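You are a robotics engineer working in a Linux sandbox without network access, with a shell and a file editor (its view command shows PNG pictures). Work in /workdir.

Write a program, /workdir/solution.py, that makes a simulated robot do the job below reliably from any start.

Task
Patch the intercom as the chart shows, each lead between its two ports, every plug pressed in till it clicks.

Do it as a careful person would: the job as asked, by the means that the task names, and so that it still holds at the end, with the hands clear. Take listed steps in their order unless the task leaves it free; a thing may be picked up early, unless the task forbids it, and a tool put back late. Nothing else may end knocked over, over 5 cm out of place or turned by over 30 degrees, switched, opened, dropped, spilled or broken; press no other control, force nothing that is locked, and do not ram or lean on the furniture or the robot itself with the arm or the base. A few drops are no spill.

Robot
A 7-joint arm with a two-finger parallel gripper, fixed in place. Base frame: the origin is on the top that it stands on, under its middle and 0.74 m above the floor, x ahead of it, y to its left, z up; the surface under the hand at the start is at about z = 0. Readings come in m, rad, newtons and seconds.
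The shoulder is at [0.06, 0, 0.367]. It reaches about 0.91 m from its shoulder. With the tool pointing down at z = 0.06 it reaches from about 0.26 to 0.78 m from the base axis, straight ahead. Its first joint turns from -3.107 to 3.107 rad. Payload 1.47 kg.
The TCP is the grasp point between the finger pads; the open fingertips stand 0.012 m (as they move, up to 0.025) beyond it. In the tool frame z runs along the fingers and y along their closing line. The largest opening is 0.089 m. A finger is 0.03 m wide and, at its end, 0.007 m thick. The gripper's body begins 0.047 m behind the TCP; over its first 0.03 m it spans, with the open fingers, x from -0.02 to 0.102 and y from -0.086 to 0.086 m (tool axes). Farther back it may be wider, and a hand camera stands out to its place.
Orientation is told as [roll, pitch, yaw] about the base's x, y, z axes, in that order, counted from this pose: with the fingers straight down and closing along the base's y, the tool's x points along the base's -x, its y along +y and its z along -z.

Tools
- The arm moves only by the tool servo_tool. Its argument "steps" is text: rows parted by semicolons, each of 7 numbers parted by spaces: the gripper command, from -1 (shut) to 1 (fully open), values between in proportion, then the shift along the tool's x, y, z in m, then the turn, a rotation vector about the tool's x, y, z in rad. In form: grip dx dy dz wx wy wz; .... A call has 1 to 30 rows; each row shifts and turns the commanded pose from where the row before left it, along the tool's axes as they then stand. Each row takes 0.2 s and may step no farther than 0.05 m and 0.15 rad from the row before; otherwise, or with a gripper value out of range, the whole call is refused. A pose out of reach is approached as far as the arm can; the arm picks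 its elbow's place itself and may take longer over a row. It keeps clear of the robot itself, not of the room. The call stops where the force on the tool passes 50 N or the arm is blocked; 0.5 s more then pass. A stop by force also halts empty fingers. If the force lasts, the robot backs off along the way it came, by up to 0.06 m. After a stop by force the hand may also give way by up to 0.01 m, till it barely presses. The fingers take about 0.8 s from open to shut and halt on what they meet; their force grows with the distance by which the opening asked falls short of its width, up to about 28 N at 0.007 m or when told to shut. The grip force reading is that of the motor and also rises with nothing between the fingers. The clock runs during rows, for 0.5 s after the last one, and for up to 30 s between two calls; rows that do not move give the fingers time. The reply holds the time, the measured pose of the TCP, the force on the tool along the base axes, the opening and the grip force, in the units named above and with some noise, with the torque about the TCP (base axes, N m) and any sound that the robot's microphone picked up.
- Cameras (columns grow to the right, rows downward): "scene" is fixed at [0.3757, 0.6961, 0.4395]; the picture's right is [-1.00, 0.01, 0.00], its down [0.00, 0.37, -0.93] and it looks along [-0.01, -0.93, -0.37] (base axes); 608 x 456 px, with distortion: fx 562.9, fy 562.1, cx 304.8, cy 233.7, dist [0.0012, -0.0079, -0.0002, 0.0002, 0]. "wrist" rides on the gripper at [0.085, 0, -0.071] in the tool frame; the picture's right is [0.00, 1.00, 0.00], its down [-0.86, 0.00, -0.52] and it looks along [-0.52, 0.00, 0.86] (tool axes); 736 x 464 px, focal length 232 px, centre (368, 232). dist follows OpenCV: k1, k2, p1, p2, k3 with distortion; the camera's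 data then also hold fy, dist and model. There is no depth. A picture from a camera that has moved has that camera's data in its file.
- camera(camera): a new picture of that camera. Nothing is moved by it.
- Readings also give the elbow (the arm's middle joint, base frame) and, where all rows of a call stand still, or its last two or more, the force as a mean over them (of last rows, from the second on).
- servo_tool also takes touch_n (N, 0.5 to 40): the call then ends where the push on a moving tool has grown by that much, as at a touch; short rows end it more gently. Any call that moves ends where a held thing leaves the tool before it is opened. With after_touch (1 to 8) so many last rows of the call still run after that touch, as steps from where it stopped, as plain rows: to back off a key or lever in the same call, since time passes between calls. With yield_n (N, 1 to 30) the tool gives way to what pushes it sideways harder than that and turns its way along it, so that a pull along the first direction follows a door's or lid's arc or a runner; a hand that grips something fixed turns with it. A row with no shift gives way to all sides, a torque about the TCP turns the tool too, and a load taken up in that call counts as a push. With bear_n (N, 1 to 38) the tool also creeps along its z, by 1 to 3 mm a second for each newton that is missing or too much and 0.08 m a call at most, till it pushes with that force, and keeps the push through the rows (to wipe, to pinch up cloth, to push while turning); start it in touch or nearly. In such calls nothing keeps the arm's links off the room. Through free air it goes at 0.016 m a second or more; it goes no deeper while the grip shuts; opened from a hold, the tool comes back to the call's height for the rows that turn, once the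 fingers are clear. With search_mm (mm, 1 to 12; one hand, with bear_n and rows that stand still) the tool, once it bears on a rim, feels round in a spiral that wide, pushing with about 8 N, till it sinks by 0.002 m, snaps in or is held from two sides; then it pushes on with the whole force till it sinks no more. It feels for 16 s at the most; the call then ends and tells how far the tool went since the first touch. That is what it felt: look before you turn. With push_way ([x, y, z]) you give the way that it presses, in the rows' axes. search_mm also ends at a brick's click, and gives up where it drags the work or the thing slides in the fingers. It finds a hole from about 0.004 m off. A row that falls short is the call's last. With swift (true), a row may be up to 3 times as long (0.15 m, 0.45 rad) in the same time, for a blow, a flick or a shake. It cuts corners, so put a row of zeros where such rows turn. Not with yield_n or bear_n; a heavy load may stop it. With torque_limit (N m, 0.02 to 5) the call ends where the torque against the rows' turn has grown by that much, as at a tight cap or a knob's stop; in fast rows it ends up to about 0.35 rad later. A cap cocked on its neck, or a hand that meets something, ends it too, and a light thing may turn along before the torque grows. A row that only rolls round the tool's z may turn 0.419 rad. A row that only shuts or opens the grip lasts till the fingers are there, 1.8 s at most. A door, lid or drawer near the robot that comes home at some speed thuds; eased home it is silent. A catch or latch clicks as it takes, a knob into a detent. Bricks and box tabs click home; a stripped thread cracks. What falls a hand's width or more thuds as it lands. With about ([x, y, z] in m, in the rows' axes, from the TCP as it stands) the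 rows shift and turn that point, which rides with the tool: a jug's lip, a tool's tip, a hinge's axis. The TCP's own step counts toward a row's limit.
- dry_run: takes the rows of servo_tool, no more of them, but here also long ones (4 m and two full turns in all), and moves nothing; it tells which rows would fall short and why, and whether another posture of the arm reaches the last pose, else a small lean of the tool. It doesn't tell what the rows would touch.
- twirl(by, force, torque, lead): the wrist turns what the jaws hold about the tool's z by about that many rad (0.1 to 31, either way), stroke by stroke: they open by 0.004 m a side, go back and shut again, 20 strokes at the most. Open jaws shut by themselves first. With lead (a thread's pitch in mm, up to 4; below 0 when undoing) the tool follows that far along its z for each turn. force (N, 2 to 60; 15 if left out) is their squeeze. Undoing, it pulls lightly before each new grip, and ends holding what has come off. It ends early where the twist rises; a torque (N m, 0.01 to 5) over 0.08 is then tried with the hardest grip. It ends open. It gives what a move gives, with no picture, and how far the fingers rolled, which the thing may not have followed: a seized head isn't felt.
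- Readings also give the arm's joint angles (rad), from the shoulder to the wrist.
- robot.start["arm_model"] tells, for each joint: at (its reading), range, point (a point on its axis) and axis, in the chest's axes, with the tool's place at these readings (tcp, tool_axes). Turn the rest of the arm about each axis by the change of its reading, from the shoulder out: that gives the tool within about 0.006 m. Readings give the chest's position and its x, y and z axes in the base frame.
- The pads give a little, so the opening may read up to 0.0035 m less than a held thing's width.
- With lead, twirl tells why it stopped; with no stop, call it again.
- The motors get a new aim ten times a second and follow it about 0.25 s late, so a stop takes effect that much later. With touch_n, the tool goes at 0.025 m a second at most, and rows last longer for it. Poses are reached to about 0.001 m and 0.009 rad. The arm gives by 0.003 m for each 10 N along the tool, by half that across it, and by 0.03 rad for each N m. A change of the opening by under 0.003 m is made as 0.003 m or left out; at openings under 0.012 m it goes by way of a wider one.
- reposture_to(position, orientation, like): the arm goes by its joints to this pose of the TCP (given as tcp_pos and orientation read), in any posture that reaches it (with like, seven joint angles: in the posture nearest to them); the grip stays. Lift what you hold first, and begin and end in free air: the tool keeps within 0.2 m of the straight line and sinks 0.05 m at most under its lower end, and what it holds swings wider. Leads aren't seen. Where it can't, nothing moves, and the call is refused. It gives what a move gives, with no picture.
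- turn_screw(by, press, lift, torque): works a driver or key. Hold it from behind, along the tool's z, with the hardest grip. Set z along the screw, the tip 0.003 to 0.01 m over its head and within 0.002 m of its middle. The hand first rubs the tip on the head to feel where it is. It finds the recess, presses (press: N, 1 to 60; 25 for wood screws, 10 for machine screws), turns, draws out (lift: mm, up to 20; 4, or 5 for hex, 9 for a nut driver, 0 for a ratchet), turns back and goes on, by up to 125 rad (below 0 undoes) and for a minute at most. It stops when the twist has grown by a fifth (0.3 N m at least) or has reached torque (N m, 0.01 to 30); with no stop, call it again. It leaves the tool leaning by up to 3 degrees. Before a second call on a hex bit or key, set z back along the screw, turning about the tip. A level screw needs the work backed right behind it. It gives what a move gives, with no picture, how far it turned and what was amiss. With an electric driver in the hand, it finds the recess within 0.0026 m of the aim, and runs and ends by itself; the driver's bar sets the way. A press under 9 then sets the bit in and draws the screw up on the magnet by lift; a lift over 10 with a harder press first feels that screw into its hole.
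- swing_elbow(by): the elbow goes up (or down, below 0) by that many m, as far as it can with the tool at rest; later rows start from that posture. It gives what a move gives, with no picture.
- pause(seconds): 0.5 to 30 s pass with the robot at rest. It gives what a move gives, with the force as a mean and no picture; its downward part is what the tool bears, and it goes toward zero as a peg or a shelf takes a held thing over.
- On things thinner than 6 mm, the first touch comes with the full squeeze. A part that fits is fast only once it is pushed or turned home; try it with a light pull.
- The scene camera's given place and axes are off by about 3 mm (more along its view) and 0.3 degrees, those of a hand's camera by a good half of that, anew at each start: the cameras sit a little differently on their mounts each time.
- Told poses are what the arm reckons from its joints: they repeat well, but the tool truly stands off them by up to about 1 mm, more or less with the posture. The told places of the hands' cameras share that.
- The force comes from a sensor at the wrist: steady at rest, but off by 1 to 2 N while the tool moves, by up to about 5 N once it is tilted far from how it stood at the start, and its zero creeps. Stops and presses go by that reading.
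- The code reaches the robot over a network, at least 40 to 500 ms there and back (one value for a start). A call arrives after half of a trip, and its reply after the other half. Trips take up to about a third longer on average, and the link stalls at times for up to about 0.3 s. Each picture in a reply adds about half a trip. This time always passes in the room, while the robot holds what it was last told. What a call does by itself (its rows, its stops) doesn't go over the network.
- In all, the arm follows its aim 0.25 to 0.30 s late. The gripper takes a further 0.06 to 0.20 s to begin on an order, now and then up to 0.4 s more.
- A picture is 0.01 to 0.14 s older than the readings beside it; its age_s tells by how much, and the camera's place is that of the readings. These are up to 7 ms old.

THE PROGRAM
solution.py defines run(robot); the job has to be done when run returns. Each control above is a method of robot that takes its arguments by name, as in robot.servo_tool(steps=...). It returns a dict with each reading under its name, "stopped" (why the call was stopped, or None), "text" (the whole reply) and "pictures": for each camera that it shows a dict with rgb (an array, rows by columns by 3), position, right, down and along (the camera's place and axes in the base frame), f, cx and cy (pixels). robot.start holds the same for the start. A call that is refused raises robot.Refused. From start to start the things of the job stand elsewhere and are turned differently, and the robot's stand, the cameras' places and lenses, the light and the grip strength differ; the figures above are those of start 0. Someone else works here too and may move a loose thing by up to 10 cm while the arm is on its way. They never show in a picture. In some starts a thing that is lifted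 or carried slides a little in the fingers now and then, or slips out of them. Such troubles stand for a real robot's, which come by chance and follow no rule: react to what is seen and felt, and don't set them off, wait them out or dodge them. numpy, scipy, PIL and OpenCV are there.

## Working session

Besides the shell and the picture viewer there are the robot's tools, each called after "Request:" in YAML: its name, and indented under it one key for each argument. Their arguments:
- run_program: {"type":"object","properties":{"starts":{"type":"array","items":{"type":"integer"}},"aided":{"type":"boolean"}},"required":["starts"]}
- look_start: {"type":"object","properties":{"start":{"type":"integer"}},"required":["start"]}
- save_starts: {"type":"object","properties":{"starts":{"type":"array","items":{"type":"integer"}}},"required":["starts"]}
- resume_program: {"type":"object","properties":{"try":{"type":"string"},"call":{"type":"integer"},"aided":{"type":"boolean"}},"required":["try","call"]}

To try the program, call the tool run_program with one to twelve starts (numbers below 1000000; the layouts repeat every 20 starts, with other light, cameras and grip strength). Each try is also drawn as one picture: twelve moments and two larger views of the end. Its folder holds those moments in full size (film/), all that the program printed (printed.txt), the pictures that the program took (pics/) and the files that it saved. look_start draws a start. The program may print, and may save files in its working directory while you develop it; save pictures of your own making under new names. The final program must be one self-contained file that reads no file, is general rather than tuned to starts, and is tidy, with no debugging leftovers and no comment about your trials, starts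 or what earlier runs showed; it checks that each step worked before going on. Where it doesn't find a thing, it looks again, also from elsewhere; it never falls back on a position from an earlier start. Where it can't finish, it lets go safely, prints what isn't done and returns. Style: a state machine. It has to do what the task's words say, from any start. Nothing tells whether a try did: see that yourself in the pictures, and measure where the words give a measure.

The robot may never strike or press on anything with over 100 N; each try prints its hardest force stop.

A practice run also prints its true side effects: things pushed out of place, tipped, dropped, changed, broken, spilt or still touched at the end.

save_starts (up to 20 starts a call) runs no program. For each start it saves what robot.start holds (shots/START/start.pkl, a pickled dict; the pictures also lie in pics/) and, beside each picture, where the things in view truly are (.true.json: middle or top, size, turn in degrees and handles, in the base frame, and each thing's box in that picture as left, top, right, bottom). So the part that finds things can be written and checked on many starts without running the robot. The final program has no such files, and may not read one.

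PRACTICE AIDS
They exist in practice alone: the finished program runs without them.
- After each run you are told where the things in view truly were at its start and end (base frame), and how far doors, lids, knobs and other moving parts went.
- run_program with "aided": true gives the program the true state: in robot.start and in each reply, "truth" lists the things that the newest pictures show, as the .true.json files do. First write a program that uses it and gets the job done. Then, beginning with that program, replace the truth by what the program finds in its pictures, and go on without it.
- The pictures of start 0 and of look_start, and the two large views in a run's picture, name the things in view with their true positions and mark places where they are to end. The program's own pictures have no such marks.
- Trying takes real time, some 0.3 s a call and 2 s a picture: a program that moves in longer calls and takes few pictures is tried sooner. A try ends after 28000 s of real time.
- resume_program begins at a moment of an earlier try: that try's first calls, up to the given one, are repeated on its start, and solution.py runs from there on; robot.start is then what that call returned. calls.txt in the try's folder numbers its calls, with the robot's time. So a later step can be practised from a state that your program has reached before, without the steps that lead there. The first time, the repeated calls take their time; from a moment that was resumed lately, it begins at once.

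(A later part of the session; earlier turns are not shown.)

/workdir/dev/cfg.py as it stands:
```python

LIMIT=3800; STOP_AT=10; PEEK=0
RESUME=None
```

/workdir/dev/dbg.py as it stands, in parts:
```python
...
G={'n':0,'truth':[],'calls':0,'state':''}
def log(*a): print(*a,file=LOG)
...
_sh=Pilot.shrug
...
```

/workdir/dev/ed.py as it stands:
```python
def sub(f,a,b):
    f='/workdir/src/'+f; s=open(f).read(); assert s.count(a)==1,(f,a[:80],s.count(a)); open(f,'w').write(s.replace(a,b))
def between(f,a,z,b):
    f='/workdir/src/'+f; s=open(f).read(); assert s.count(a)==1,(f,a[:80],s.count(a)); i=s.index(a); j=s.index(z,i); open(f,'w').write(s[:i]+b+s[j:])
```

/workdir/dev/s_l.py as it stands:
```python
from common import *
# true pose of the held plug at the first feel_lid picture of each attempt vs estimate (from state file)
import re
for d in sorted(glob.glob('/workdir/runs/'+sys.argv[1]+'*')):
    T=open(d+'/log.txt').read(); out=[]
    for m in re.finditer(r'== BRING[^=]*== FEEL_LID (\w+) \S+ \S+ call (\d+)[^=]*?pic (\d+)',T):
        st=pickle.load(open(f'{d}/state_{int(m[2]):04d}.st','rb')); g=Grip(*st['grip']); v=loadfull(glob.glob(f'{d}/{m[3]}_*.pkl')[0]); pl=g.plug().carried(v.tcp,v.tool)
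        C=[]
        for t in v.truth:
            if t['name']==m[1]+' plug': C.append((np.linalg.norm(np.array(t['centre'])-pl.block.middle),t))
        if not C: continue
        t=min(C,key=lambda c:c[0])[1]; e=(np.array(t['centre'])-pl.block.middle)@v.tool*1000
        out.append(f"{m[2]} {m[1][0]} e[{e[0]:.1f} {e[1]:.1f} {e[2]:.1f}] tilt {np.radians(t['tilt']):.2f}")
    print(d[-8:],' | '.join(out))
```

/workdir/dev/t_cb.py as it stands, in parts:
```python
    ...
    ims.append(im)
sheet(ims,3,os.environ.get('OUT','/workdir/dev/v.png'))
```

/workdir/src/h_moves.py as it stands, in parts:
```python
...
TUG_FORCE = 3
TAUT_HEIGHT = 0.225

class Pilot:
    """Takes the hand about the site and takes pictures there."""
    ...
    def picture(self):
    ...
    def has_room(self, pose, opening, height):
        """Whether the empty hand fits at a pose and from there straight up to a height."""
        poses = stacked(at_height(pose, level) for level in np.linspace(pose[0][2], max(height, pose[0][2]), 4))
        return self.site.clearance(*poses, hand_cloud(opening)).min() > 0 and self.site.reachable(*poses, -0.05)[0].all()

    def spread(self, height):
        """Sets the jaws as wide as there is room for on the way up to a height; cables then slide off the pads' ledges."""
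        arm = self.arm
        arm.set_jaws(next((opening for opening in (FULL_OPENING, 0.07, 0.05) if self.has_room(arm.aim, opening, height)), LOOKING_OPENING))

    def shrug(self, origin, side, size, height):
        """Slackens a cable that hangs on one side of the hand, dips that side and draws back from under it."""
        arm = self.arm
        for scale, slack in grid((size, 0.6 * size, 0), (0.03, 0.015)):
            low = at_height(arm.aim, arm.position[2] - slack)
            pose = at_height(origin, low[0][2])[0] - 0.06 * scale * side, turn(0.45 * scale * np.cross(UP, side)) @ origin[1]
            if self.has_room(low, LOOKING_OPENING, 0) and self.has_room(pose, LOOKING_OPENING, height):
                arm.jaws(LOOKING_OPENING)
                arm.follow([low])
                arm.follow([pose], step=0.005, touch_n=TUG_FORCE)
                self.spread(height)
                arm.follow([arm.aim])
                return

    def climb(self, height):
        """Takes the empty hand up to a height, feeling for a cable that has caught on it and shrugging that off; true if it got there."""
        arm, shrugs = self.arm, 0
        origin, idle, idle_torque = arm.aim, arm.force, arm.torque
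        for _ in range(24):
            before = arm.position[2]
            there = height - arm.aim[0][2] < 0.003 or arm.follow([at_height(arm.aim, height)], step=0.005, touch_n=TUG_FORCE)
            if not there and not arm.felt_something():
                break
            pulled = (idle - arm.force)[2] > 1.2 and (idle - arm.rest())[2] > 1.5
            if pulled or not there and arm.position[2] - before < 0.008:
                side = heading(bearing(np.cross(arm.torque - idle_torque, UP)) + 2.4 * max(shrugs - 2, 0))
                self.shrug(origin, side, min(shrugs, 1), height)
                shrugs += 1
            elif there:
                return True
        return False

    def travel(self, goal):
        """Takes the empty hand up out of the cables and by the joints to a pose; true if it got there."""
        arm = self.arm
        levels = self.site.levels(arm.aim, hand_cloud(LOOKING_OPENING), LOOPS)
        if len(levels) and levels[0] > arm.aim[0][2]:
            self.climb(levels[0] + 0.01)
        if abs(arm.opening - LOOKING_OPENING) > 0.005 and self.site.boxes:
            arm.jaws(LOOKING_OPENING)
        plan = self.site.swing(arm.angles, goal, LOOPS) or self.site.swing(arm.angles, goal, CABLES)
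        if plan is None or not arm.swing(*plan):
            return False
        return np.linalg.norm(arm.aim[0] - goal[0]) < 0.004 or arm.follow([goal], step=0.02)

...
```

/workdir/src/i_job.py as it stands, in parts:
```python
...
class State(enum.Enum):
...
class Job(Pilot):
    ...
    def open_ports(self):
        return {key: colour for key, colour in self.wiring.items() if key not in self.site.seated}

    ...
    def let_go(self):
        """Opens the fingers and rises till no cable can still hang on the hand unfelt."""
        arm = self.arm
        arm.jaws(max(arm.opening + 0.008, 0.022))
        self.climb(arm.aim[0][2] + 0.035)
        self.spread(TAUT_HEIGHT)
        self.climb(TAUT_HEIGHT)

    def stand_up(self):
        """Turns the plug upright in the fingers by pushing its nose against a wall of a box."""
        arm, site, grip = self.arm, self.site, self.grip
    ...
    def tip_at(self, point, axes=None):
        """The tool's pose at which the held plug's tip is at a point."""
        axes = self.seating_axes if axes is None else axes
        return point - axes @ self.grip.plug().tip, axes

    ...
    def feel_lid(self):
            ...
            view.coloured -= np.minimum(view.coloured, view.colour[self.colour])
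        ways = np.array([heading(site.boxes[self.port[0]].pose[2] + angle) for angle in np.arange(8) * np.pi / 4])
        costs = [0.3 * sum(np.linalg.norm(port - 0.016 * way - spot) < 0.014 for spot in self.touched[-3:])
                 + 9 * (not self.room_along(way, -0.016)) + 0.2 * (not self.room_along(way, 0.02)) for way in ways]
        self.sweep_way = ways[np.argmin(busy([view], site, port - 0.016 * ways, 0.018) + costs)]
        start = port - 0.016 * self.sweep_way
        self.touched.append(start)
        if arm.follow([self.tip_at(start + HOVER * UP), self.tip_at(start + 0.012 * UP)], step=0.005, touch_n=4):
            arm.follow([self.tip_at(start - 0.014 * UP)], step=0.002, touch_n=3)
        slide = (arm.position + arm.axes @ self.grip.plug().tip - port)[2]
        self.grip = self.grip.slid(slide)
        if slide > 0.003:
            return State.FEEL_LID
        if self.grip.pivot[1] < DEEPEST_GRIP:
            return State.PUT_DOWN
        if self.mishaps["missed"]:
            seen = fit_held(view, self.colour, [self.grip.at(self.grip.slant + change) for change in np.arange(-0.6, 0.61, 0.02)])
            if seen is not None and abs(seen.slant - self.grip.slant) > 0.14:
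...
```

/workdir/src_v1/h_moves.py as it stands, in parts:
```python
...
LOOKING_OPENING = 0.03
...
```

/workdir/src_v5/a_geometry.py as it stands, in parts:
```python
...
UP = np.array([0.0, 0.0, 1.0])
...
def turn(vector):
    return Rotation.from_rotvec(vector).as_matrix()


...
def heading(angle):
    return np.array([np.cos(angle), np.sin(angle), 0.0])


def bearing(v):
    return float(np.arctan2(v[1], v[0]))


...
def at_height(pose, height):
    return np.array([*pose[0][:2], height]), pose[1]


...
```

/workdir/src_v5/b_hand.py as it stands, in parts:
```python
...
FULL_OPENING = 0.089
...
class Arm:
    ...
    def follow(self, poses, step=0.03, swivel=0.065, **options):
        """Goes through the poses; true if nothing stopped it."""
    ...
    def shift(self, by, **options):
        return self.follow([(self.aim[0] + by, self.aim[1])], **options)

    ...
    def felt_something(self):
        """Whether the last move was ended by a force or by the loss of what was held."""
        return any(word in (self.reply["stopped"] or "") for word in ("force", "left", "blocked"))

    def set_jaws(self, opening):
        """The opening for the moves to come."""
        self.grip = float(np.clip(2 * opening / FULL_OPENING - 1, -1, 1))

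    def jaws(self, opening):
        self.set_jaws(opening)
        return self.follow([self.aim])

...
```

```bash
cd /workdir && cat dev/dbg.py dev/mk.sh dev/build.sh dev/why.py dev/ed.py; nproc; ls runs | tail -12
```

```text
# ---- dev hooks
import pickle,time,traceback
np.set_printoptions(precision=3,suppress=True,linewidth=200)
LOG=open('log.txt','w',buffering=1)
G={'n':0,'truth':[],'calls':0,'state':''}
def log(*a): print(*a,file=LOG)
def tplugs(col):
    out=[]
    for t in G['truth'] or []:
        if t['name']==col+' plug':
            y=np.radians(t['yaw']-90); ti=np.radians(t['tilt'])
            for s in (1,-1):
                n=s*np.sin(ti)*heading(y)-np.cos(ti)*UP
                out.append((np.array(t['centre'])+0.0105*n,n))
    return out
class Spy:
    def __init__(s,r): G['aided']='truth' in r.start and PEEK; s.r=r; s.start=r.start; s.Refused=r.Refused
    def __getattr__(s,name):
        def f(**k):
            G['calls']+=1
            try: r=getattr(s.r,name)(**k)
            except s.r.Refused as e: G['calls']-=1; log('      REFUSED',name,str(e)[:200]); raise
            if name=='camera': G['pic']=r; G['truth']=r.get('truth')
            elif name!='dry_run':
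                o={a:b for a,b in k.items() if a in('touch_n','bear_n','search_mm')}
                log(f"      #{G['calls']} {name[:6]} t{r['time']:.0f} n{k.get('steps','').count(';')+1}",o or '',np.array(r['tcp_pos']),'F',np.round(r['wrist_force'],1),'w',r['gripper_width'],'J',round(r['joint angles'][2],1),round(r['joint angles'][4],1),round(r['joint angles'][6],1),(r['stopped'] or '')[:110],r.get('heard') or '')
                if r.get('heard'): G.setdefault('heard',[]).append(str(r['heard'])[:5])
            return r
        return f
_pic=Pilot.picture
def pic(self):
    v=_pic(self); r=G['pic']; d=dict(r['pictures']['wrist']); d['read']={k:x for k,x in self.arm.reply.items() if k not in('pictures','truth')}
    d.update(truth=r.get('truth'),mount=self.mount,white=self.white,boxes=[b.pose for b in self.site.boxes],chart=self.site.chart,seated=dict(self.site.seated),colour=self.colour)
    name=f"{G['n']:03d}_{G['state']}_{self.colour}"; pickle.dump(d,open(name+'.pkl','wb')); G['n']+=1; log('      pic',name); return v
Pilot.picture=pic
_fp=find_plugs
def find_plugs(views,colour,site,near):
    P=_fp(views,colour,site,near); T=tplugs(colour)
    if not P: log('   no plug near',near,'truth',[(o.round(3),n.round(2)) for o,n in T[::2]])
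    for p in P:
        e=''
        if T: o,n=min(T,key=lambda t:np.linalg.norm(t[0]-p.origin)+.02*np.linalg.norm(t[1]-p.nose)); e=f"err {((p.origin-o)*1000).round(1)} {np.degrees(np.arccos(np.clip(n@p.nose,-1,1))):.0f}deg"
        log('   plug',p.middle,'nose',p.nose.round(2),'x.up',round(p.axes[2,0],2),e)
    return P
_fp_held=fit_held
def fit_held(view,colour,grips):
    g=_fp_held(view,colour,grips); T=tplugs(colour); e=''; grip=grips[len(grips)//2]
    if T:
        pl=grip.plug().carried(view.tcp,view.tool)
        o,n=min(T,key=lambda t:np.linalg.norm(t[0]-pl.origin)+.05*np.linalg.norm(t[1]-pl.nose)); o=(o-view.tcp)@view.tool; n=n@view.tool
        e=f"true pv {((o-.019*n+.003*grip.side*np.array([n[2],0,-n[0]]))*1000).round(1)} sl {np.arctan2(n[0],n[2]):.2f} tiperr {((grip.plug().tip-o-.014*n)*1000).round(1)}"
    log('   held',(grip.pivot*1000).round(1),round(grip.slant,2),'seen',None if g is None else f'{(g.pivot*1000).round(1)} {g.slant:.2f}',e); return g
_ss=shift_seen
def shift_seen(*a):
    r=_ss(*a); log('   shift',None if r is None else (r*1000).round(1)); return r
_pg=plug_grasps
def plug_grasps(*a):
    r=_pg(*a); b=sorted(r,key=lambda o:o[0])[:2]; log('   grasps',len(r),[(round(float(c),2),round(float(g.grip.slant),2),(g.grip.pivot*1000).round(0).tolist(),float(g.opening),g.grip.wide) for c,g in b]); return r
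_sg=cable_grasps
def cable_grasps(*a):
    r=_sg(*a); b=sorted(r,key=lambda o:o[0])[:2]; log('   cable',len(r),[(round(float(c),2),round(g.trailing,3)) for c,g in b]); return r
_rt=Site.carriage
def rt(self,start,goal,*a,**k):
    r=_rt(self,start,goal,*a,**k)
    if r is None: log('      no route',start[0],goal[0],round(float(yaw_of(goal[1])),2))
    return r
Site.carriage=rt
_sw=Site.swing
def sw(self,start,goal,above):
    r=_sw(self,start,goal,above)
    if r is None: log('      no route (swing)',start,goal[0],round(float(yaw_of(goal[1])),2))
    return r
Site.swing=sw
_tw=Job.turn_on_wall
def tw(self,place,goal,idle):
    log('   wall',place.spot,'grip',(self.grip.pivot*1000).round(1),round(self.grip.slant,2),'goal',goal); _tw(self,place,goal,idle); log('   turned',round(self.grip.slant,2))
    if G.get('aided'): v=self.picture(); fit_held(v,self.colour,[self.grip])
Job.turn_on_wall=tw
_sh=Pilot.shrug
def sh(self,origin,side,size,height):
    log('   SHRUG',size,'side(tool)',(side@self.arm.axes).round(1),'T',(self.arm.torque@self.arm.axes).round(2)); G.setdefault('heard',[]).append('shrug')
    if G['heard'][-2:]!=['shrug']*2: self.picture()
    _sh(self,origin,side,size,height)
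Pilot.shrug=sh
SHORT=dict(FIND_BOXES='B',MEASURE_BOXES='M',READ_CHART='C',CHOOSE='',FIND_PLUG='f',FIND_CABLE='c',GRASP='g',MOVE_LEAD='m',STAND_UP='s',BRING='b',PRESS='p',SWEEP='w',SHOVE='V',RELEASE='R',PUT_DOWN='d',INSPECT='I',FEEL_LID='l',DEEPEN='D',UNPLUG='U')
def work(self):
    state=State.FIND_BOXES; trace=''; t0=time.time()
    if RESUME is not None:
        d=pickle.loads(bytes.fromhex(RESUME)); state=State[d.pop('state')]; s=d.pop('site'); self.arm.grip=d.pop('jaw')
        self.site.boxes=[Box(p,n) for p,n in zip(s[0],('room','exchange'))]; self.site.chart,self.site.seated=s[1:]
        g=d.pop('grip'); self.grip=g and Grip(*g); self.__dict__.update(d)
    try:
      while state is not State.DONE:
        self.visits[state]+=1; self.rounds[state]+=1; G['state']=state.name.lower()
        log(f"== {state.name} {self.colour} {self.port} call {G['calls']} t {self.arm.reply['time']:.0f} real {time.time()-t0:.0f}")
        d={k:getattr(self,k) for k in('mount','white','wiring','one_way','unplugged','last_seen','attempts','colour','port','seating_axes')}
        d.update(state=state.name,jaw=self.arm.grip,site=([b.pose for b in self.site.boxes],self.site.chart,dict(self.site.seated)),grip=self.grip and (self.grip.pivot,self.grip.slant,self.grip.wide,self.grip.side))
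        pickle.dump(d,open(f"state_{G['calls']:04d}.st",'wb'))
        if state in(State.FIND_PLUG,State.UNPLUG): trace+=' '+self.colour[0].upper()+str(self.port[0])+':'
        trace+=SHORT.get(state.name,'?')
        if time.time()-t0>LIMIT or len(self.site.seated)>=STOP_AT and state is State.CHOOSE and STOP_AT<10: break
        state=getattr(self,state.name.lower())()
    except Exception: print(traceback.format_exc()[-900:])
    print(trace.replace('fgssblwpR','+'),'| seated',len(self.site.seated),f"t {self.arm.reply['time']:.0f} real {time.time()-t0:.0f}",collections.Counter(G.get('heard',[])))
Job.work=work
_run=run
def run(robot): Job(Spy(robot)).work()
#!/bin/sh
# mk.sh LIMIT STOP_AT [state file]
cd /workdir; { echo; echo "LIMIT=${1:-3000}; STOP_AT=${2:-10}; PEEK=${PEEK:-0}"; if [ -n "$3" ]; then python3 -c "print('RESUME=%r'%open('$3','rb').read().hex())"; else echo "RESUME=None"; fi; } > dev/cfg.py
sh dev/build.sh dev/cfg.py dev/dbg.py
#!/bin/sh
cat /workdir/src/[a-y]_*.py "$@" > /workdir/solution.py && python3 -c "import ast;ast.parse(open('/workdir/solution.py').read())"
import sys,re,glob
# why.py RUNPREFIX : one line for each attempt that did not end in R
for d in sorted(glob.glob(f'/workdir/runs/{sys.argv[1]}*')):
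    print(d[-11:]); A=[]; 
    for l in open(d+'/log.txt'):
        m=re.match(r'== (\w+) (\w+) \((\d), (\d)\) call (\d+)',l)
        if m and m[1] in('FIND_PLUG','UNPLUG'): A.append([f'{m[2][0].upper()}{m[3]}@{m[5]}',[]])
        if A: A[-1][1].append(l.rstrip())
    for name,L in A:
        T='\n'.join(L)
        if '== RELEASE' in T and 'pop' not in T: continue
        o=[]
        for l in L:
            l=re.sub(r'\s+',' ',l).replace('[ ','[').replace(' ]',']')
            if m:=re.match(r'== (\w+)',l): 
                if m[1] not in('FIND_PLUG','CHOOSE'): o.append(m[1][:4])
            elif m:=re.match(r' plug (\[.*?\]) nose (\[.*?\]) x.up (\S+) err \[.*?\] (\d+)deg',l): o.append(f'{m[1]}n{m[2]}r{m[3]}'+(f'ERR{m[4]}' if int(m[4])>12 else ''))
            elif 'no plug' in l: o.append('noplug')
            elif m:=re.match(r' (grasps|shifting) (\d+) \[\(?([\d.]*)',l): o.append(f'{m[1][0]}{m[2]}/{m[3][:3]}')
            elif 'REFUSED' in l: o.append('REF')
            elif 'no route' in l: o.append('nr')
            elif 'shift None' in l: o.append('gone')
            elif m:=re.match(r" #(\d+) .*?(\{'touch_n': 5\})? ?\[.*F (\[.*?\]) w (\S+) .*(stopped|left)",l):
                if m[2] or 'repost' in l or 'left' in l: o.append(f'#{m[1]}'+('left' if 'left' in l else 'T'))
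            if ' pop' in l: o.append('POP')
        s=' '.join(o); s=re.sub(r'( nr)+',' nr',s); s=re.sub(r'( REF)+',' REF',s); s=re.sub(r'(noplug )+','noplug ',s)
        print(' ',name,s.replace('0.','.')[:260])
def sub(f,a,b):
    f='/workdir/src/'+f; s=open(f).read(); assert s.count(a)==1,(f,a[:80],s.count(a)); open(f,'w').write(s.replace(a,b))
def between(f,a,z,b):
    f='/workdir/src/'+f; s=open(f).read(); assert s.count(a)==1,(f,a[:80],s.count(a)); i=s.index(a); j=s.index(z,i); open(f,'w').write(s[:i]+b+s[j:])
2
025_start17
025_start4
025_start9
026_start17
027_start17
028_start17
029_start4
030_start4
031_start0
031_start10
031_start11
031_start6
```

```bash
cd /workdir && rm -rf src_v6 && cp -r src src_v6 && cat > dev/e1.py <<'EOF'
import sys; sys.path.insert(0,'/workdir/dev')
from ed import *
sub('h_moves.py','TAUT_HEIGHT = 0.225','TAUT_HEIGHT = 0.235')
between('h_moves.py','    def spread(self, height):','    def travel(self, goal):','''    def spread(self, height):
        """Opens the jaws as wide as there is room for on the way up to a height; cables then slide off the pads' ledges."""
        arm = self.arm
        arm.jaws(next((opening for opening in (FULL_OPENING, 0.07, 0.05) if self.has_room(arm.aim, opening, height)), LOOKING_OPENING))

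    def slacken(self, origin, by):
        """Lowers the hand again on its way up from a pose."""
        arm = self.arm
        low = at_height(arm.aim, max(arm.position[2] - by, origin[0][2]))
        arm.shift(-0.002 * UP)
        arm.follow([low], step=0.005, touch_n=2 * TUG_FORCE)

    def shrug(self, origin, side, height):
        """Dips the side of the hand on which a cable hangs, and draws back from under it."""
        arm = self.arm
        self.slacken(origin, 0.03)
        for scale in (1, 0.6, 0.3):
            pose = at_height(origin, arm.aim[0][2])[0] - 0.06 * scale * side, turn(0.45 * scale * np.cross(UP, side)) @ origin[1]
            if self.has_room(pose, LOOKING_OPENING, height):
                arm.set_jaws(LOOKING_OPENING)
                arm.follow([pose], step=0.005, touch_n=TUG_FORCE)
                break
        if arm.position[2] > origin[0][2] + 0.04:
            self.spread(height)

    def climb(self, height):
        """Takes the empty hand up to a height, feeling for a cable that has caught on it and shrugging that off; true if it got there."""
        arm, shrugs, caught_at = self.arm, 0, -1
        arm.shift(0.003 * UP)
        origin, idle_torque = arm.aim, arm.torque
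        for _ in range(14):
            tug = TUG_FORCE + min(0.5 * shrugs, 1.5)
            if height - arm.aim[0][2] < 0.003 or arm.follow([at_height(arm.aim, height)], step=0.005, touch_n=tug):
                return True
            if not arm.felt_something():
                break
            again, caught_at = abs(arm.position[2] - caught_at) < 0.012, arm.position[2]
            if again:
                self.shrug(origin, heading(bearing(np.cross(arm.torque - idle_torque, UP)) + 2.4 * max(shrugs - 1, 0)), height)
                shrugs += 1
            else:
                self.slacken(origin, 0.012)
        return False

''')
sub('i_job.py','''        self.climb(arm.aim[0][2] + 0.035)
        self.spread(TAUT_HEIGHT)
        self.climb(TAUT_HEIGHT)
''','''        self.climb(TAUT_HEIGHT)
        if self.colour in self.open_ports().values():
            self.spread(TAUT_HEIGHT)
''')
sub('i_job.py','''            arm.follow([self.tip_at(start - 0.014 * UP)], step=0.002, touch_n=3)
''','''            if arm.follow([self.tip_at(start - 0.014 * UP)], step=0.002, touch_n=3):
                return State.PUT_DOWN
''')
EOF
python3 dev/e1.py && python3 - <<'EOF'
s=open('/workdir/dev/dbg.py').read()
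a=s.index('_sh=Pilot.shrug'); b=s.index('SHORT=dict')
s=s[:a]+'''_sh=Pilot.shrug
def sh(self,origin,side,height):
    log('   SHRUG side(tool)',(side@self.arm.axes).round(1),'T',(self.arm.torque@self.arm.axes).round(2)); G.setdefault('heard',[]).append('shrug')
    if G['heard'][-2:]!=['shrug']*2: self.picture()
    _sh(self,origin,side,height)
Pilot.shrug=sh
'''+s[b:]
open('/workdir/dev/dbg.py','w').write(s)
EOF
cat src/f_plugs.py; python3 dev/s_l.py 031 | tail -50
```

```text
# ------------------------------------------------------------------------------------ plugs and cables

NOSE_LENGTH = 0.014
BODY_MIDDLE = -0.0125
BODY_HALF = np.array([0.008, 0.007, 0.0125])
CABLE_RADIUS = 0.0022
PIVOT_BEHIND, PIVOT_ABOVE = 0.019, 0.003


class Plug:
    """A plug's pose: the origin is where its nose leaves the body, z along the nose, x across the wide side."""

    def __init__(self, origin, axes):
        self.origin, self.axes, self.nose = origin, axes, axes[:, 2]
        self.middle, self.tip = origin + BODY_MIDDLE * self.nose, origin + NOSE_LENGTH * self.nose
        self.block = Block(origin - 0.0105 * self.nose, axes, [0.008, 0.007, 0.0245])

    def carried(self, position, axes):
        """The plug that is at this pose in a tool frame."""
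        return Plug(position + axes @ self.origin, axes @ self.axes)


class Grip:
    """How a plug sits in the fingers: the point (x, z) of the tool about which it turns, its slant off the fingers
    toward the camera, whether they span its wide side, and to which side (1 or -1) it slanted when it was taken."""

    def __init__(self, pivot, slant, wide, side):
        self.pivot, self.slant, self.wide, self.side = np.asarray(pivot, float), slant, wide, side

    def plug(self):
        """The plug in the tool frame."""
        front, across, nose = turn([0, self.slant, 0]).T
        origin = np.array([self.pivot[0], 0, self.pivot[1]]) + PIVOT_BEHIND * nose - self.side * PIVOT_ABOVE * front
        return Plug(origin, np.column_stack([across, -front, nose] if self.wide else [front, across, nose]))

    def at(self, slant):
        return Grip(self.pivot, slant, self.wide, self.side)

    def lip(self, side):
        """The edge of the nose's tip toward the camera (1) or away from it (-1), in the tool frame."""
        return self.plug().tip + side * (0.004 if self.wide else 0.0058) * turn([0, self.slant, 0])[:, 0]

    def moved(self, by):
        """The grip with the plug shifted by a vector of the tool frame."""
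        return Grip(self.pivot + by[::2], self.slant, self.wide, self.side)

    def slid(self, along):
        return self.moved(along * self.plug().nose)


def cloud_with(held):
    """The hand's points and margins together with those of a plug in it."""
    points, margins = hand_cloud(0.016)
    return np.vstack([points, held.block.corners()]), np.append(margins, np.zeros(8))


def nose_axes(yaw, rise, roll):
    """Axes of plugs whose noses head toward `yaw`; with no rise and no roll they lie on a wide face."""
    lying = np.array([[0, 0, 1.0], [1, 0, 0], [0, 1, 0]])
    return Rotation.from_euler("ZYX", np.column_stack([yaw, -rise, roll])).as_matrix() @ lying


def lying_axes(yaw):
    return nose_axes([yaw], np.zeros(1), [0])[0]


class Patch:
    """The pixels of a view round a spot: their rays, how far they are of one colour, and what they count for."""

    def __init__(self, view, colour, spot, cell, visible):
        sight = unit(spot - view.position)
        across = unit(np.cross(sight, view.axes[:, 0]))
        disc = grid(*[np.arange(-0.034, 0.0341, cell)] * 2)
        points = spot + disc[np.linalg.norm(disc, axis=1) < 0.034] @ np.array([across, np.cross(sight, across)])
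        value, coloured = (view.sample(image, points[None])[0] for image in (view.colour[colour], view.coloured))
        weight = visible(view, points) * (1 - (coloured - value))
        kept = weight > 0.05
        self.camera, self.rays = view.position, unit(points[kept] - view.position).astype(np.float32)
        self.value, self.weight = value[kept], weight[kept].astype(np.float32)
        self.area, self.blur = (100 * cell) ** 2, float(max(cell, 2.0 * view.project(spot)[1] / view.f))

    def cover(self, middles, axes):
        """For each pose of a plug, how far its coloured parts and its bare nose cover each pixel."""
        offset = self.camera - (middles - BODY_MIDDLE * axes[:, :, 2])
        ways = axes.transpose(2, 0, 1)
        way, moment = ((rows.astype(np.float32) @ self.rays.T) for rows in (ways, np.cross(ways, offset)))
        (x, y, z), slope = np.abs(way), 1 / np.sqrt(1.0001 - way ** 2)

        def part(width, height, back, front, rounding):
            middle, half = (back + front) / 2, (front - back) / 2 - rounding
            width, height = width - rounding, height - rounding
            gaps = (np.abs(moment[0] + middle * way[1]) - height * z - half * y,
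                    np.abs(moment[1] - middle * way[0]) - width * z - half * x,
                    np.abs(moment[2]) - width * y - height * x)
            return ramp(rounding - np.maximum.reduce([gap * scale for gap, scale in zip(gaps, slope)]), self.blur)

        body = part(0.008, 0.007, -0.025, 0, 0.002)
        tail = np.maximum(part(0.0036, 0.0036, -0.035, -0.02, 0.0036), part(0.002, 0.002, -0.041, -0.02, 0.002))
        nose = part(0.0058, 0.004, 0, 0.014, 0.0005)
        nose = nose * np.where((offset * ways[2]).sum(1)[:, None] > 0, np.float32(1), 1 - body)
        return np.maximum(body, tail) * (1 - nose), nose

    def gain(self, middles, axes):
        """How much better a plug at each pose explains the pixels than none does, in square centimetres."""
        coloured, nose = self.cover(middles, axes)
        return (coloured @ (self.weight * (2 * self.value - 1)) - 0.5 * nose @ (self.weight * self.value)) * self.area

    def misses(self, plug):
        return (self.cover(plug.middle[None], plug.axes[None])[0][0] - self.value) * np.sqrt(self.weight)

    def support(self, plug):
        """The area of the plug that is in sight, and the gain from it."""
        pose = plug.middle[None], plug.axes[None]
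        return self.cover(*pose)[0][0] @ self.weight * self.area, self.gain(*pose)[0]


def refined(misses, start, steps):
    """Least squares from `start` over the values that have a step; the cost and the values."""
    moves = np.diag(steps)[np.flatnonzero(steps)]
    fit = least_squares(lambda change: misses(start + (change - 10) @ moves).astype(float), np.full(len(moves), 10.0),
                        diff_step=0.01, max_nfev=15)
    return fit.cost, start + (fit.x - 10) @ moves


def plug_spots(views, colour, site):
    """Points at which the views show something of this colour as thick as a plug, the likeliest first."""
    depths = [cv2.distanceTransform(np.uint8(view.colour[colour] * view.clear > 0.5), cv2.DIST_L2, 5) for view in views]
    lifts, trials, lows = np.arange(0.007, 0.09, 0.003), [], []
    for view, depth in zip(views, depths):
        pixels = np.argwhere((depth > 1.9) & (depth >= cv2.dilate(depth, np.ones((7, 7)))))[:, ::-1]
        rays = unit(view.rays(pixels))
        reach = site.first_hit(view.position, rays)
        thick = depth[pixels[:, 1], pixels[:, 0]] / view.f * reach * (rays @ view.axes[:, 2])
        kept = (rays[:, 2] < -0.2) & (thick > 0.004)
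        kept &= np.all([block.entry(view.position, rays) > reach for block in site.chart_blocks()[:1] + site.seated_blocks(colour)], 0)
        along = reach[kept, None] + lifts / rays[kept, 2:]
        trials.append((view.position + along[..., None] * rays[kept, None]).reshape(-1, 3))
        lows.append(np.tile(lifts, kept.sum()))
    points, score = np.vstack(trials), -3.0 * np.concatenate(lows)
    if not len(points):
        return []
    for view, depth in zip(views, depths):
        own, any_colour, clear, thick = (view.pick(image, points) for image in (view.colour[colour], view.coloured, view.clear, depth))
        thick = thick * view.project(points)[1] / view.f
        known = clear * (1 - (any_colour - own)) * (1 - site.hidden(view.position, points, 0.008))
        score += known * (np.clip(thick / 0.003 - 1.1, -1.1, 1.2) - 2 * ramp(thick - 0.013, 0.004))
    for block in site.seated_blocks(colour):
        score[block.distance(points) < 0.006] = -1
    spots = []
    while len(spots) < 5 and score.max() > 0.15:
        spots.append(points[np.argmax(score)])
        score[np.linalg.norm(points - spots[-1], axis=1) < 0.014] = -1
    return spots


def fit_plug(views, colour, spot, site, taken):
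    """The plug round a spot whose outline suits the views best, or None; `taken` are blocks of other plugs."""
    outline = np.vstack([grid(*[(-h, h) for h in BODY_HALF]), grid((-.0058, .0058), (-.004, .004), [0.0265])])
    hollows = np.vstack([box.ports for box in site.boxes]) - 0.007 * UP

    def visible(view, points):
        rays = unit(points - view.position)
        free = np.all([np.isinf(block.entry(view.position, rays)) for block in taken], 0)
        return view.pick(view.clear, points) * free * ~site.hidden(view.position, points, 0.012)

    def sunk(middles, axes):
        points = middles[:, None] + outline @ axes.transpose(0, 2, 1)
        height = np.minimum.reduce([points[..., 2]] + [box.distance(points) for box in site.boxes])
        tips = middles + (NOSE_LENGTH - BODY_MIDDLE) * axes[:, :, 2]
        in_port = np.linalg.norm(tips[:, None] - hollows, axis=-1).min(1) < 0.007
        height[in_port & (axes[:, 2, 2] < -0.9), 8:] = 0
        return np.maximum(-height - 0.0005, 0)

    def score(rows):
        middles, axes = rows[:, :3], nose_axes(*rows[:, 3:].T)
        return sum(patch.gain(middles, axes) for patch in rough) - 150 * sunk(middles, axes).sum(1)

    def plug_at(row):
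        axes = nose_axes(*row[3:, None])[0]
        return Plug(row[:3] - BODY_MIDDLE * axes[:, 2], axes)

    def misses(row):
        plug = plug_at(row)
        return np.concatenate([patch.misses(plug) for patch in fine] + [3000 * sunk(plug.middle[None], plug.axes[None])[0]])

    rough = [Patch(view, colour, spot, 0.002, visible) for view in views]
    turns = grid(np.radians(np.arange(0, 360, 20)), np.radians([-85, -65, -45, -20, 0, 25, 55]), np.radians([0, 45]))
    guess, gain = best_of(score, np.hstack([np.tile(spot, (len(turns), 1)), turns]), [.003, .003, .002, .2, .2, .3], 7, 150)
    if gain < 4:
        return None
    fine = [Patch(view, colour, guess[:3], 0.0009, visible) for view in views]
    fits = [refined(misses, guess + [0, 0, 0, 0, 0, roll], [.001, .001, .001, .05, .05, .1]) for roll in (0, np.pi / 2)]
    if abs(guess[4]) < 0.3 and guess[2] < 0.013:
        cost, row = refined(misses, np.array([*guess[:2], BODY_HALF[1], guess[3], 0, 0]), [.001, .001, 0, .05, 0, 0])
        fits.append((cost - 6 * len(views), row))
    plug = plug_at(min(fits, key=lambda fit: fit[0])[1])
    areas, gains = np.array([patch.support(plug) for patch in fine]).T
    return plug if (areas > 2.5).sum() >= 2 and gains.sum() > 0.62 * areas.sum() else None


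def find_plugs(views, colour, site, near):
    """The loose plugs of this colour that the views show round a point."""
    plugs, taken = [], site.seated_blocks(colour)
    for spot in plug_spots(views, colour, site):
        if len(taken) < 2 and np.linalg.norm(spot - near) < 0.08 and all(block.distance(spot) > 0.003 for block in taken):
            plug = fit_plug(views, colour, spot, site, taken)
            if plug:
                plugs.append(plug)
                taken.append(plug.block)
    return plugs


def fit_held(view, colour, grips):
    """The one of the grips at which a view shows the held plug's colour end at its nose; None if it shows no such edge."""
    contrast = []
    for grip in grips:
        side = -1 if grip.slant < -0.9 else 1
        face = grid([side * BODY_HALF[int(grip.wide)]], (-0.003, 0, 0.003), np.arange(-0.0055, 0.006, 0.001))
        points = view.tcp + (grip.plug().origin + face @ turn([0, grip.slant, 0]).T) @ view.tool.T
        contrast.append(-2 * np.mean(view.sample(view.colour[colour], points[None])[0] * np.sign(face[:, 2])))
    return grips[np.argmax(contrast)] if max(contrast) > 0.4 else None


def shift_seen(views, colour, plug, site, ways):
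    """How far along the given ways the views show the plug from where it should be; None if it is not there."""
    def visible(view, points):
        return view.pick(view.clear, points) * ~site.hidden(view.position, points, 0.012)

    def moved(amounts):
        return Plug(plug.origin + amounts @ ways, plug.axes)

    patches = [Patch(view, colour, plug.middle, 0.0009, visible) for view in views]
    _, amounts = refined(lambda row: np.concatenate([patch.misses(moved(row)) for patch in patches] + [row / 0.003]),
                         np.zeros(len(ways)), [0.001] * len(ways))
    area, gain = np.sum([patch.support(moved(amounts)) for patch in patches], 0)
    return amounts if gain >= 0.05 * area else None


def clutter(views, site, plugs, around, reach, top):
    """By colour, the points round a place at which the views show leads besides the given plugs.

    What a pixel shows is put as low as the views allow, so that their rays do not meet in empty air."""
    steps = np.arange(-reach, reach, 0.003)
    points = around * [1, 1, 0] + grid(steps, steps, np.arange(0.002, top, 0.003))
    kept = np.all([block.distance(points) > 0 for block in site.opaque()] + [site.chart_blocks()[0].distance(points) > 0.008], 0)
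    points, denials = points[kept], np.zeros(kept.sum(), int)
    for view in views:
        empty = view.pick(view.clear * (cv2.dilate(view.coloured, np.ones((3, 3))) < 0.45), points) > 0
        empty[empty] = ~site.hidden(view.position, points[empty], 0.002)
        kept = denials + empty <= len(views) // 6
        points, denials = points[kept], (denials + empty)[kept]
    shown = np.array([[view.pick(cv2.dilate(view.colour[name], np.ones((3, 3))), points) > 0.45 for name in COLOURS] for view in views])
    shown &= np.array([(view.pick(view.clear, points) > 0) & ~site.hidden(view.position, points, 0.002) for view in views])[:, None]
    lift = np.minimum.reduce([points[:, 2]] + [box.distance(points) for box in site.boxes])
    fresh, label = [np.ones(view.grey.shape, np.uint8) for view in views], np.full(len(points), -1)
    for view, image in zip(views, fresh):
        for plug in plugs:
            view.blank(image, plug.block)
    screened = (lift < 0.0045) & np.any([plug.block.distance(points) < 0.01 for plug in plugs], 0)
    for low, high in ((0, 0.0045), (0.0045, 0.015), (0.015, 0.03), (0.03, top)):
        votes = sum(seen * view.pick(image, points) for seen, view, image in zip(shown, views, fresh))
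        found = (lift > low) & (lift <= high) & (votes.max(0) - 3 * denials >= 2 - screened)
        label[found] = votes.argmax(0)[found]
        for view, image in zip(views, fresh):
            for pixel in np.round(view.project(points[found])[0]).astype(int).tolist():
                cv2.circle(image, pixel, 3, 0, -1)
    return {name: points[label == index] for index, name in enumerate(COLOURS)}


def along_cable(plug, points):
    """Points spaced along a plug's cable, each with the length of cable up to the plug and the way there."""
    nodes = np.vstack([plug.origin - 0.035 * plug.nose, points[np.unique(np.round(points / 0.011), axis=0, return_index=True)[1]]])
    gaps = np.linalg.norm(nodes[:, None] - nodes, axis=-1)
    costs, before = dijkstra(gaps + 30 * np.maximum(gaps - 0.018, 0), indices=0, return_predecessors=True)
    lengths = np.zeros(len(nodes))
    for index in np.argsort(costs)[1:]:
        lengths[index] = lengths[before[index]] + gaps[index, before[index]]
        yield nodes[index], lengths[index], nodes[before[index]] - nodes[index]


def busy(views, site, points, width):
    """How much of any lead shows round each point in the latest view that sees it; one half where none does."""
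    found = np.full(len(points), 0.5)
    for view in views:
        distance = cv2.distanceTransform(np.uint8(view.coloured < 0.5), cv2.DIST_L2, 3)
        seen = (view.pick(view.clear, points) > 0) & ~site.hidden(view.position, points, 0.004)
        apart = view.pick(distance, points) * view.project(points)[1] / view.f
        found[seen] = np.clip(1 - apart / width, 0, 1)[seen]
    return found


1_start0 55 b e[1.5 0.2 3.8] tilt 0.07 | 117 b e[-4.0 -0.1 4.0] tilt 0.14 | 196 g e[-1.2 0.1 -1.2] tilt 0.03 | 257 g e[-0.9 0.8 3.5] tilt 0.03 | 333 r e[-1.0 -0.6 -0.8] tilt 0.03 | 396 r e[3.0 -0.3 -0.5] tilt 0.10 | 458 y e[-0.6 0.7 3.4] tilt 0.03 | 524 y e[-0.6 -0.8 3.5] tilt 0.05 | 601 o e[1.7 -0.5 3.7] tilt 0.09 | 662 o e[-1.1 -0.7 3.1] tilt 0.10
_start10 50 y e[-1.2 -0.4 -0.5] tilt 0.00 | 101 y e[0.1 -0.4 1.8] tilt 0.00 | 176 r e[-1.2 0.1 -2.1] tilt 0.07 | 230 r e[1.1 -0.1 3.3] tilt 0.09 | 287 o e[1.5 0.1 4.7] tilt 0.03 | 353 o e[0.9 -0.2 4.6] tilt 0.00 | 425 b e[-0.8 0.2 3.3] tilt 0.26 | 459 b e[1.3 -0.1 4.6] tilt 0.07 | 693 b e[-2.5 -0.5 4.2] tilt 0.12 | 781 g e[0.4 -0.0 0.7] tilt 0.00 | 898 g e[-1.0 -0.2 1.9] tilt 0.09
_start11 51 y e[-0.2 -0.0 1.0] tilt 0.02 | 168 y e[-1.6 0.5 3.9] tilt 0.12 | 310 r e[1.9 -0.2 4.1] tilt 0.02 | 368 r e[3.1 -0.4 4.2] tilt 0.03 | 425 o e[-1.7 -0.2 -0.4] tilt 0.03 | 518 o e[-1.6 0.1 2.5] tilt 0.07 | 591 b e[0.3 -0.2 4.6] tilt 0.00 | 657 b e[-1.5 -0.2 2.1] tilt 0.02 | 727 g e[0.0 0.1 3.5] tilt 0.02 | 788 g e[-0.3 0.0 1.7] tilt 0.03
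1_start6 55 b e[-0.8 0.3 -1.5] tilt 0.03 | 139 b e[-1.2 -0.1 3.3] tilt 0.03 | 199 g e[-1.6 -0.3 -0.2] tilt 0.03 | 255 g e[5.8 -0.4 5.3] tilt 0.30 | 352 g e[1.0 -0.3 5.5] tilt 0.09 | 420 y e[-1.2 -0.6 4.0] tilt 0.05 | 480 y e[-1.6 -0.0 3.4] tilt 0.02 | 555 r e[0.1 0.0 3.7] tilt 0.02 | 618 r e[-4.3 0.1 4.5] tilt 0.26 | 717 r e[-0.2 -0.1 1.2] tilt 0.03 | 785 o e[1.0 -0.5 3.8] tilt 0.03
```

```bash
cd /workdir && PEEK=1 sh dev/mk.sh 6000 10
```

```text
(no output)
```

Request:
run_program:
  starts: [2,3,5,7]
  aided: true

```text
start 2: the program ran to its end; ended at 2102 s after 958 calls; force stops 0; side effects: none; picture: runs/032_start2/film.png
truly, at the start (base frame, m): red patch lead middle [0.513, 0.145, 0.003]; red plug middle [0.419, 0.215, 0.007], turned -116.0 degrees; red plug middle [0.401, 0.178, 0.007], turned -116.0 degrees; blue patch lead middle [0.104, -0.325, 0.003]; blue plug middle [0.108, -0.208, 0.007], turned -171.0 degrees; blue plug middle [0.066, -0.214, 0.007], turned -171.0 degrees; yellow patch lead middle [0.413, 0.08, 0.003]; yellow plug middle [0.303, 0.12, 0.007], turned -100.0 degrees; yellow plug middle [0.296, 0.079, 0.007], turned -100.0 degrees; green patch lead middle [0.115, -0.473, 0.003]; green plug middle [0.064, -0.367, 0.007], turned -144.0 degrees; green plug middle [0.03, -0.392, 0.007], turned -144.0 degrees; orange patch lead middle [0.717, 0.098, 0.003]; orange plug middle [0.622, 0.166, 0.007], turned -116.0 degrees; orange plug middle [0.605, 0.131, 0.007], turned -118.0 degrees; patch chart middle [0.46, -0.382, 0.133], turned -134.0 degrees
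truly, at the end (base frame, m): red patch lead middle [0.362, -0.047, 0.092]; red plug middle [0.452, -0.099, 0.067], turned -135.0 degrees; red plug middle [0.283, -0.071, 0.044], turned 46.0 degrees; blue patch lead middle [0.333, -0.109, 0.07]; blue plug middle [0.213, -0.141, 0.042], turned -135.0 degrees; blue plug middle [0.417, -0.135, 0.067], turned -134.0 degrees; yellow patch lead middle [0.324, -0.097, 0.106]; yellow plug middle [0.381, -0.17, 0.067], turned -135.0 degrees; yellow plug middle [0.353, -0.001, 0.042], turned 45.0 degrees; green patch lead middle [0.354, -0.155, 0.09]; green plug middle [0.248, -0.106, 0.042], turned -135.0 degrees; green plug middle [0.346, -0.206, 0.067], turned -136.0 degrees; orange patch lead middle [0.322, -0.143, 0.105]; orange plug middle [0.311, -0.241, 0.067], turned -135.0 degrees; orange plug middle [0.318, -0.036, 0.042], turned 44.0 degrees; patch chart middle [0.46, -0.382, 0.133], turned -134.0 degrees
BMC B0:fgssblwlwpR B1:fgssblwlwpR G0:fgssbllwlwlwpR G1:+ Y0:+ Y1:fgssblwlwlwpR R1:fgssbllwpR R0:fgssbllwpR O0:fgssbllwlwpRI R0:fcgm R0:fgssblwlwlwlwpR O1:fgssssd O1:fg O1:fgssblwlwpRI | seated 10 t 2102 real 3313 Counter({'shrug': 16, 'snap': 11, 'pop': 1, 'thud': 1})

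start 3: the program ran to its end; ended at 3111 s after 1423 calls; force stops 2, the hardest at 113 N; side effects: ic blue lead a is still touched; ic blue lead is still touched; picture: runs/032_start3/film.png
truly, at the start (base frame, m): red patch lead middle [0.34, 0.234, 0.003]; red plug middle [0.262, 0.147, 0.007], turned -51.0 degrees; blue patch lead middle [0.229, -0.314, 0.003]; blue plug middle [0.118, -0.294, 0.007], turned -53.0 degrees; blue plug middle [0.143, -0.327, 0.007], turned -53.0 degrees; yellow patch lead middle [0.277, 0.06, 0.003]; yellow plug middle [0.16, 0.058, 0.007], turned -99.0 degrees; green patch lead middle [0.403, -0.521, 0.003]; green plug middle [0.29, -0.492, 0.007], turned -94.0 degrees; green plug middle [0.287, -0.534, 0.007], turned -94.0 degrees; orange patch lead middle [0.338, 0.31, 0.003]; patch chart middle [0.606, -0.25, 0.133], turned -95.0 degrees
truly, at the end (base frame, m): red patch lead middle [0.336, -0.137, 0.08]; red plug middle [0.25, -0.15, 0.042], turned 92.0 degrees; red plug middle [0.39, -0.05, 0.067], turned -90.0 degrees; blue patch lead middle [0.265, -0.35, 0.046]; blue plug middle [0.321, -0.373, 0.026], turned 37.0 degrees; blue plug middle [0.251, -0.251, 0.042], turned 91.0 degrees; yellow patch lead middle [0.324, -0.144, 0.072]; yellow plug middle [0.25, -0.049, 0.042], turned -91.0 degrees; yellow plug middle [0.39, -0.15, 0.067], turned -90.0 degrees; green patch lead middle [0.35, -0.217, 0.114]; green plug middle [0.25, -0.199, 0.043], turned 91.0 degrees; green plug middle [0.39, -0.199, 0.07], turned -90.0 degrees; orange patch lead middle [0.316, -0.206, 0.1]; orange plug middle [0.39, -0.25, 0.068], turned -90.0 degrees; orange plug middle [0.25, -0.1, 0.043], turned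 92.0 degrees; patch chart middle [0.606, -0.25, 0.133], turned -95.0 degrees
BMC Y0:fgsssblwlwpR Y1:fgsssblwpR R1:fgssblwlwlwlwpR R0:fgssbllwpR O0:+ O1:fgssblwlwlwpR B0:fgssblwlwlwlwlwpR B1:fg B1:fgsssbld B1:fgssbllwlwpR G0:fgssbllwpR G1:fgssblwllwlwpRI B0:fgsd B0:fcgm B0:fgsd B0:fgssssbllwlwlwplwplsd B0:fg B0:fgssssbld B0:fgssbllwplwpld B0:UgmI B0:fgssbllwlwlwpR B1:fgsssd B1:fgs | seated 9 t 3111 real 6019 Counter({'shrug': 18, 'snap': 11, 'pop': 1, 'thud': 1})

start 5: the program ran to its end; ended at 1413 s after 759 calls; force stops 0; side effects: none; picture: runs/032_start5/film.png
truly, at the start (base frame, m): red patch lead middle [0.284, 0.393, 0.003]; red plug middle [0.209, 0.482, 0.007], turned -130.0 degrees; red plug middle [0.183, 0.45, 0.007], turned -130.0 degrees; blue patch lead middle [0.399, -0.081, 0.003]; blue plug middle [0.289, -0.042, 0.007], turned -99.0 degrees; blue plug middle [0.282, -0.083, 0.007], turned -99.0 degrees; yellow patch lead middle [0.275, 0.31, 0.005]; yellow plug middle [0.177, 0.348, 0.007], turned -122.0 degrees; yellow plug middle [0.155, 0.312, 0.007], turned -122.0 degrees; green patch lead middle [0.455, -0.162, 0.003]; green plug middle [0.341, -0.127, 0.007], turned -88.0 degrees; green plug middle [0.342, -0.169, 0.007], turned -88.0 degrees; orange patch lead middle [0.247, 0.579, 0.003]; orange plug middle [0.13, 0.577, 0.007], turned -79.0 degrees; orange plug middle [0.138, 0.536, 0.007], turned -79.0 degrees
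truly, at the end (base frame, m): red patch lead middle [0.354, 0.145, 0.107]; red plug middle [0.251, 0.149, 0.042], turned 90.0 degrees; red plug middle [0.39, 0.249, 0.068], turned 90.0 degrees; blue patch lead middle [0.314, 0.159, 0.073]; blue plug middle [0.25, 0.051, 0.042], turned -90.0 degrees; blue plug middle [0.39, 0.199, 0.067], turned -90.0 degrees; yellow patch lead middle [0.354, 0.201, 0.086]; yellow plug middle [0.39, 0.151, 0.067], turned 90.0 degrees; yellow plug middle [0.25, 0.25, 0.042], turned 89.0 degrees; green patch lead middle [0.318, 0.043, 0.092]; green plug middle [0.39, 0.101, 0.067], turned -90.0 degrees; green plug middle [0.25, 0.1, 0.042], turned -90.0 degrees; orange patch lead middle [0.337, 0.151, 0.119]; orange plug middle [0.39, 0.05, 0.067], turned -90.0 degrees; orange plug middle [0.25, 0.2, 0.042], turned 90.0 degrees
BMC B0:fgssblwlwpR B1:fgsd B1:fgssblwlwpR G1:fgssblwlwpR G0:fgssblwlwpR Y0:fgssbllwlwpR Y1:fcg Y1:fcgm Y1:fgssbllwpR R1:fgssbllwpR R0:fgssbllwlwpR O0:fgssbllwlwpR O1:fgssbllwpRI | seated 10 t 1412 real 2229 Counter({'snap': 10, 'shrug': 3})

start 7: the program ran to its end; ended at 1461 s after 726 calls; force stops 0; side effects: none; picture: runs/032_start7/film.png
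truly, at the start (base frame, m): red patch lead middle [0.49, 0.131, 0.004]; red plug middle [0.376, 0.157, 0.007], turned -92.0 degrees; red plug middle [0.374, 0.115, 0.007], turned -92.0 degrees; blue patch lead middle [0.404, -0.497, 0.003]; blue plug middle [0.289, -0.477, 0.007], turned -90.0 degrees; blue plug middle [0.289, -0.519, 0.007], turned -90.0 degrees; yellow patch lead middle [0.338, 0.034, 0.003]; yellow plug middle [0.221, 0.041, 0.007], turned -83.0 degrees; yellow plug middle [0.226, -0.001, 0.007], turned -83.0 degrees; green patch lead middle [0.272, -0.533, 0.003]; green plug middle [0.157, -0.525, 0.007], turned -50.0 degrees; green plug middle [0.184, -0.557, 0.007], turned -50.0 degrees; orange patch lead middle [0.383, 0.158, 0.018]; orange plug middle [0.289, 0.172, 0.007], turned -103.0 degrees; orange plug middle [0.279, 0.131, 0.007], turned -103.0 degrees
truly, at the end (base frame, m): red patch lead middle [0.29, -0.208, 0.088]; red plug middle [0.39, -0.15, 0.067], turned -90.0 degrees; red plug middle [0.25, -0.25, 0.042], turned 91.0 degrees; blue patch lead middle [0.334, -0.266, 0.074]; blue plug middle [0.25, -0.35, 0.043], turned 90.0 degrees; blue plug middle [0.39, -0.2, 0.067], turned -90.0 degrees; yellow patch lead middle [0.339, -0.179, 0.071]; yellow plug middle [0.25, -0.15, 0.042], turned 90.0 degrees; yellow plug middle [0.39, -0.25, 0.067], turned 90.0 degrees; green patch lead middle [0.323, -0.247, 0.113]; green plug middle [0.25, -0.3, 0.042], turned 90.0 degrees; green plug middle [0.39, -0.3, 0.067], turned 90.0 degrees; orange patch lead middle [0.293, -0.309, 0.095]; orange plug middle [0.39, -0.349, 0.067], turned 90.0 degrees; orange plug middle [0.25, -0.2, 0.042], turned 91.0 degrees
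BMCCCC Y0:+ Y1:fgssbllwlwpR R1:fgssblwlwpR R0:fgssbllwpR O0:fgssblwlwpR O1:fgsssblwpR B0:fgssbllwpR B1:fcg B1:fgssblwlwpR G0:fgssbllwlwlwpR G1:fgssbllwpRI | seated 10 t 1461 real 2425 Counter({'snap': 10, 'shrug': 3})
```

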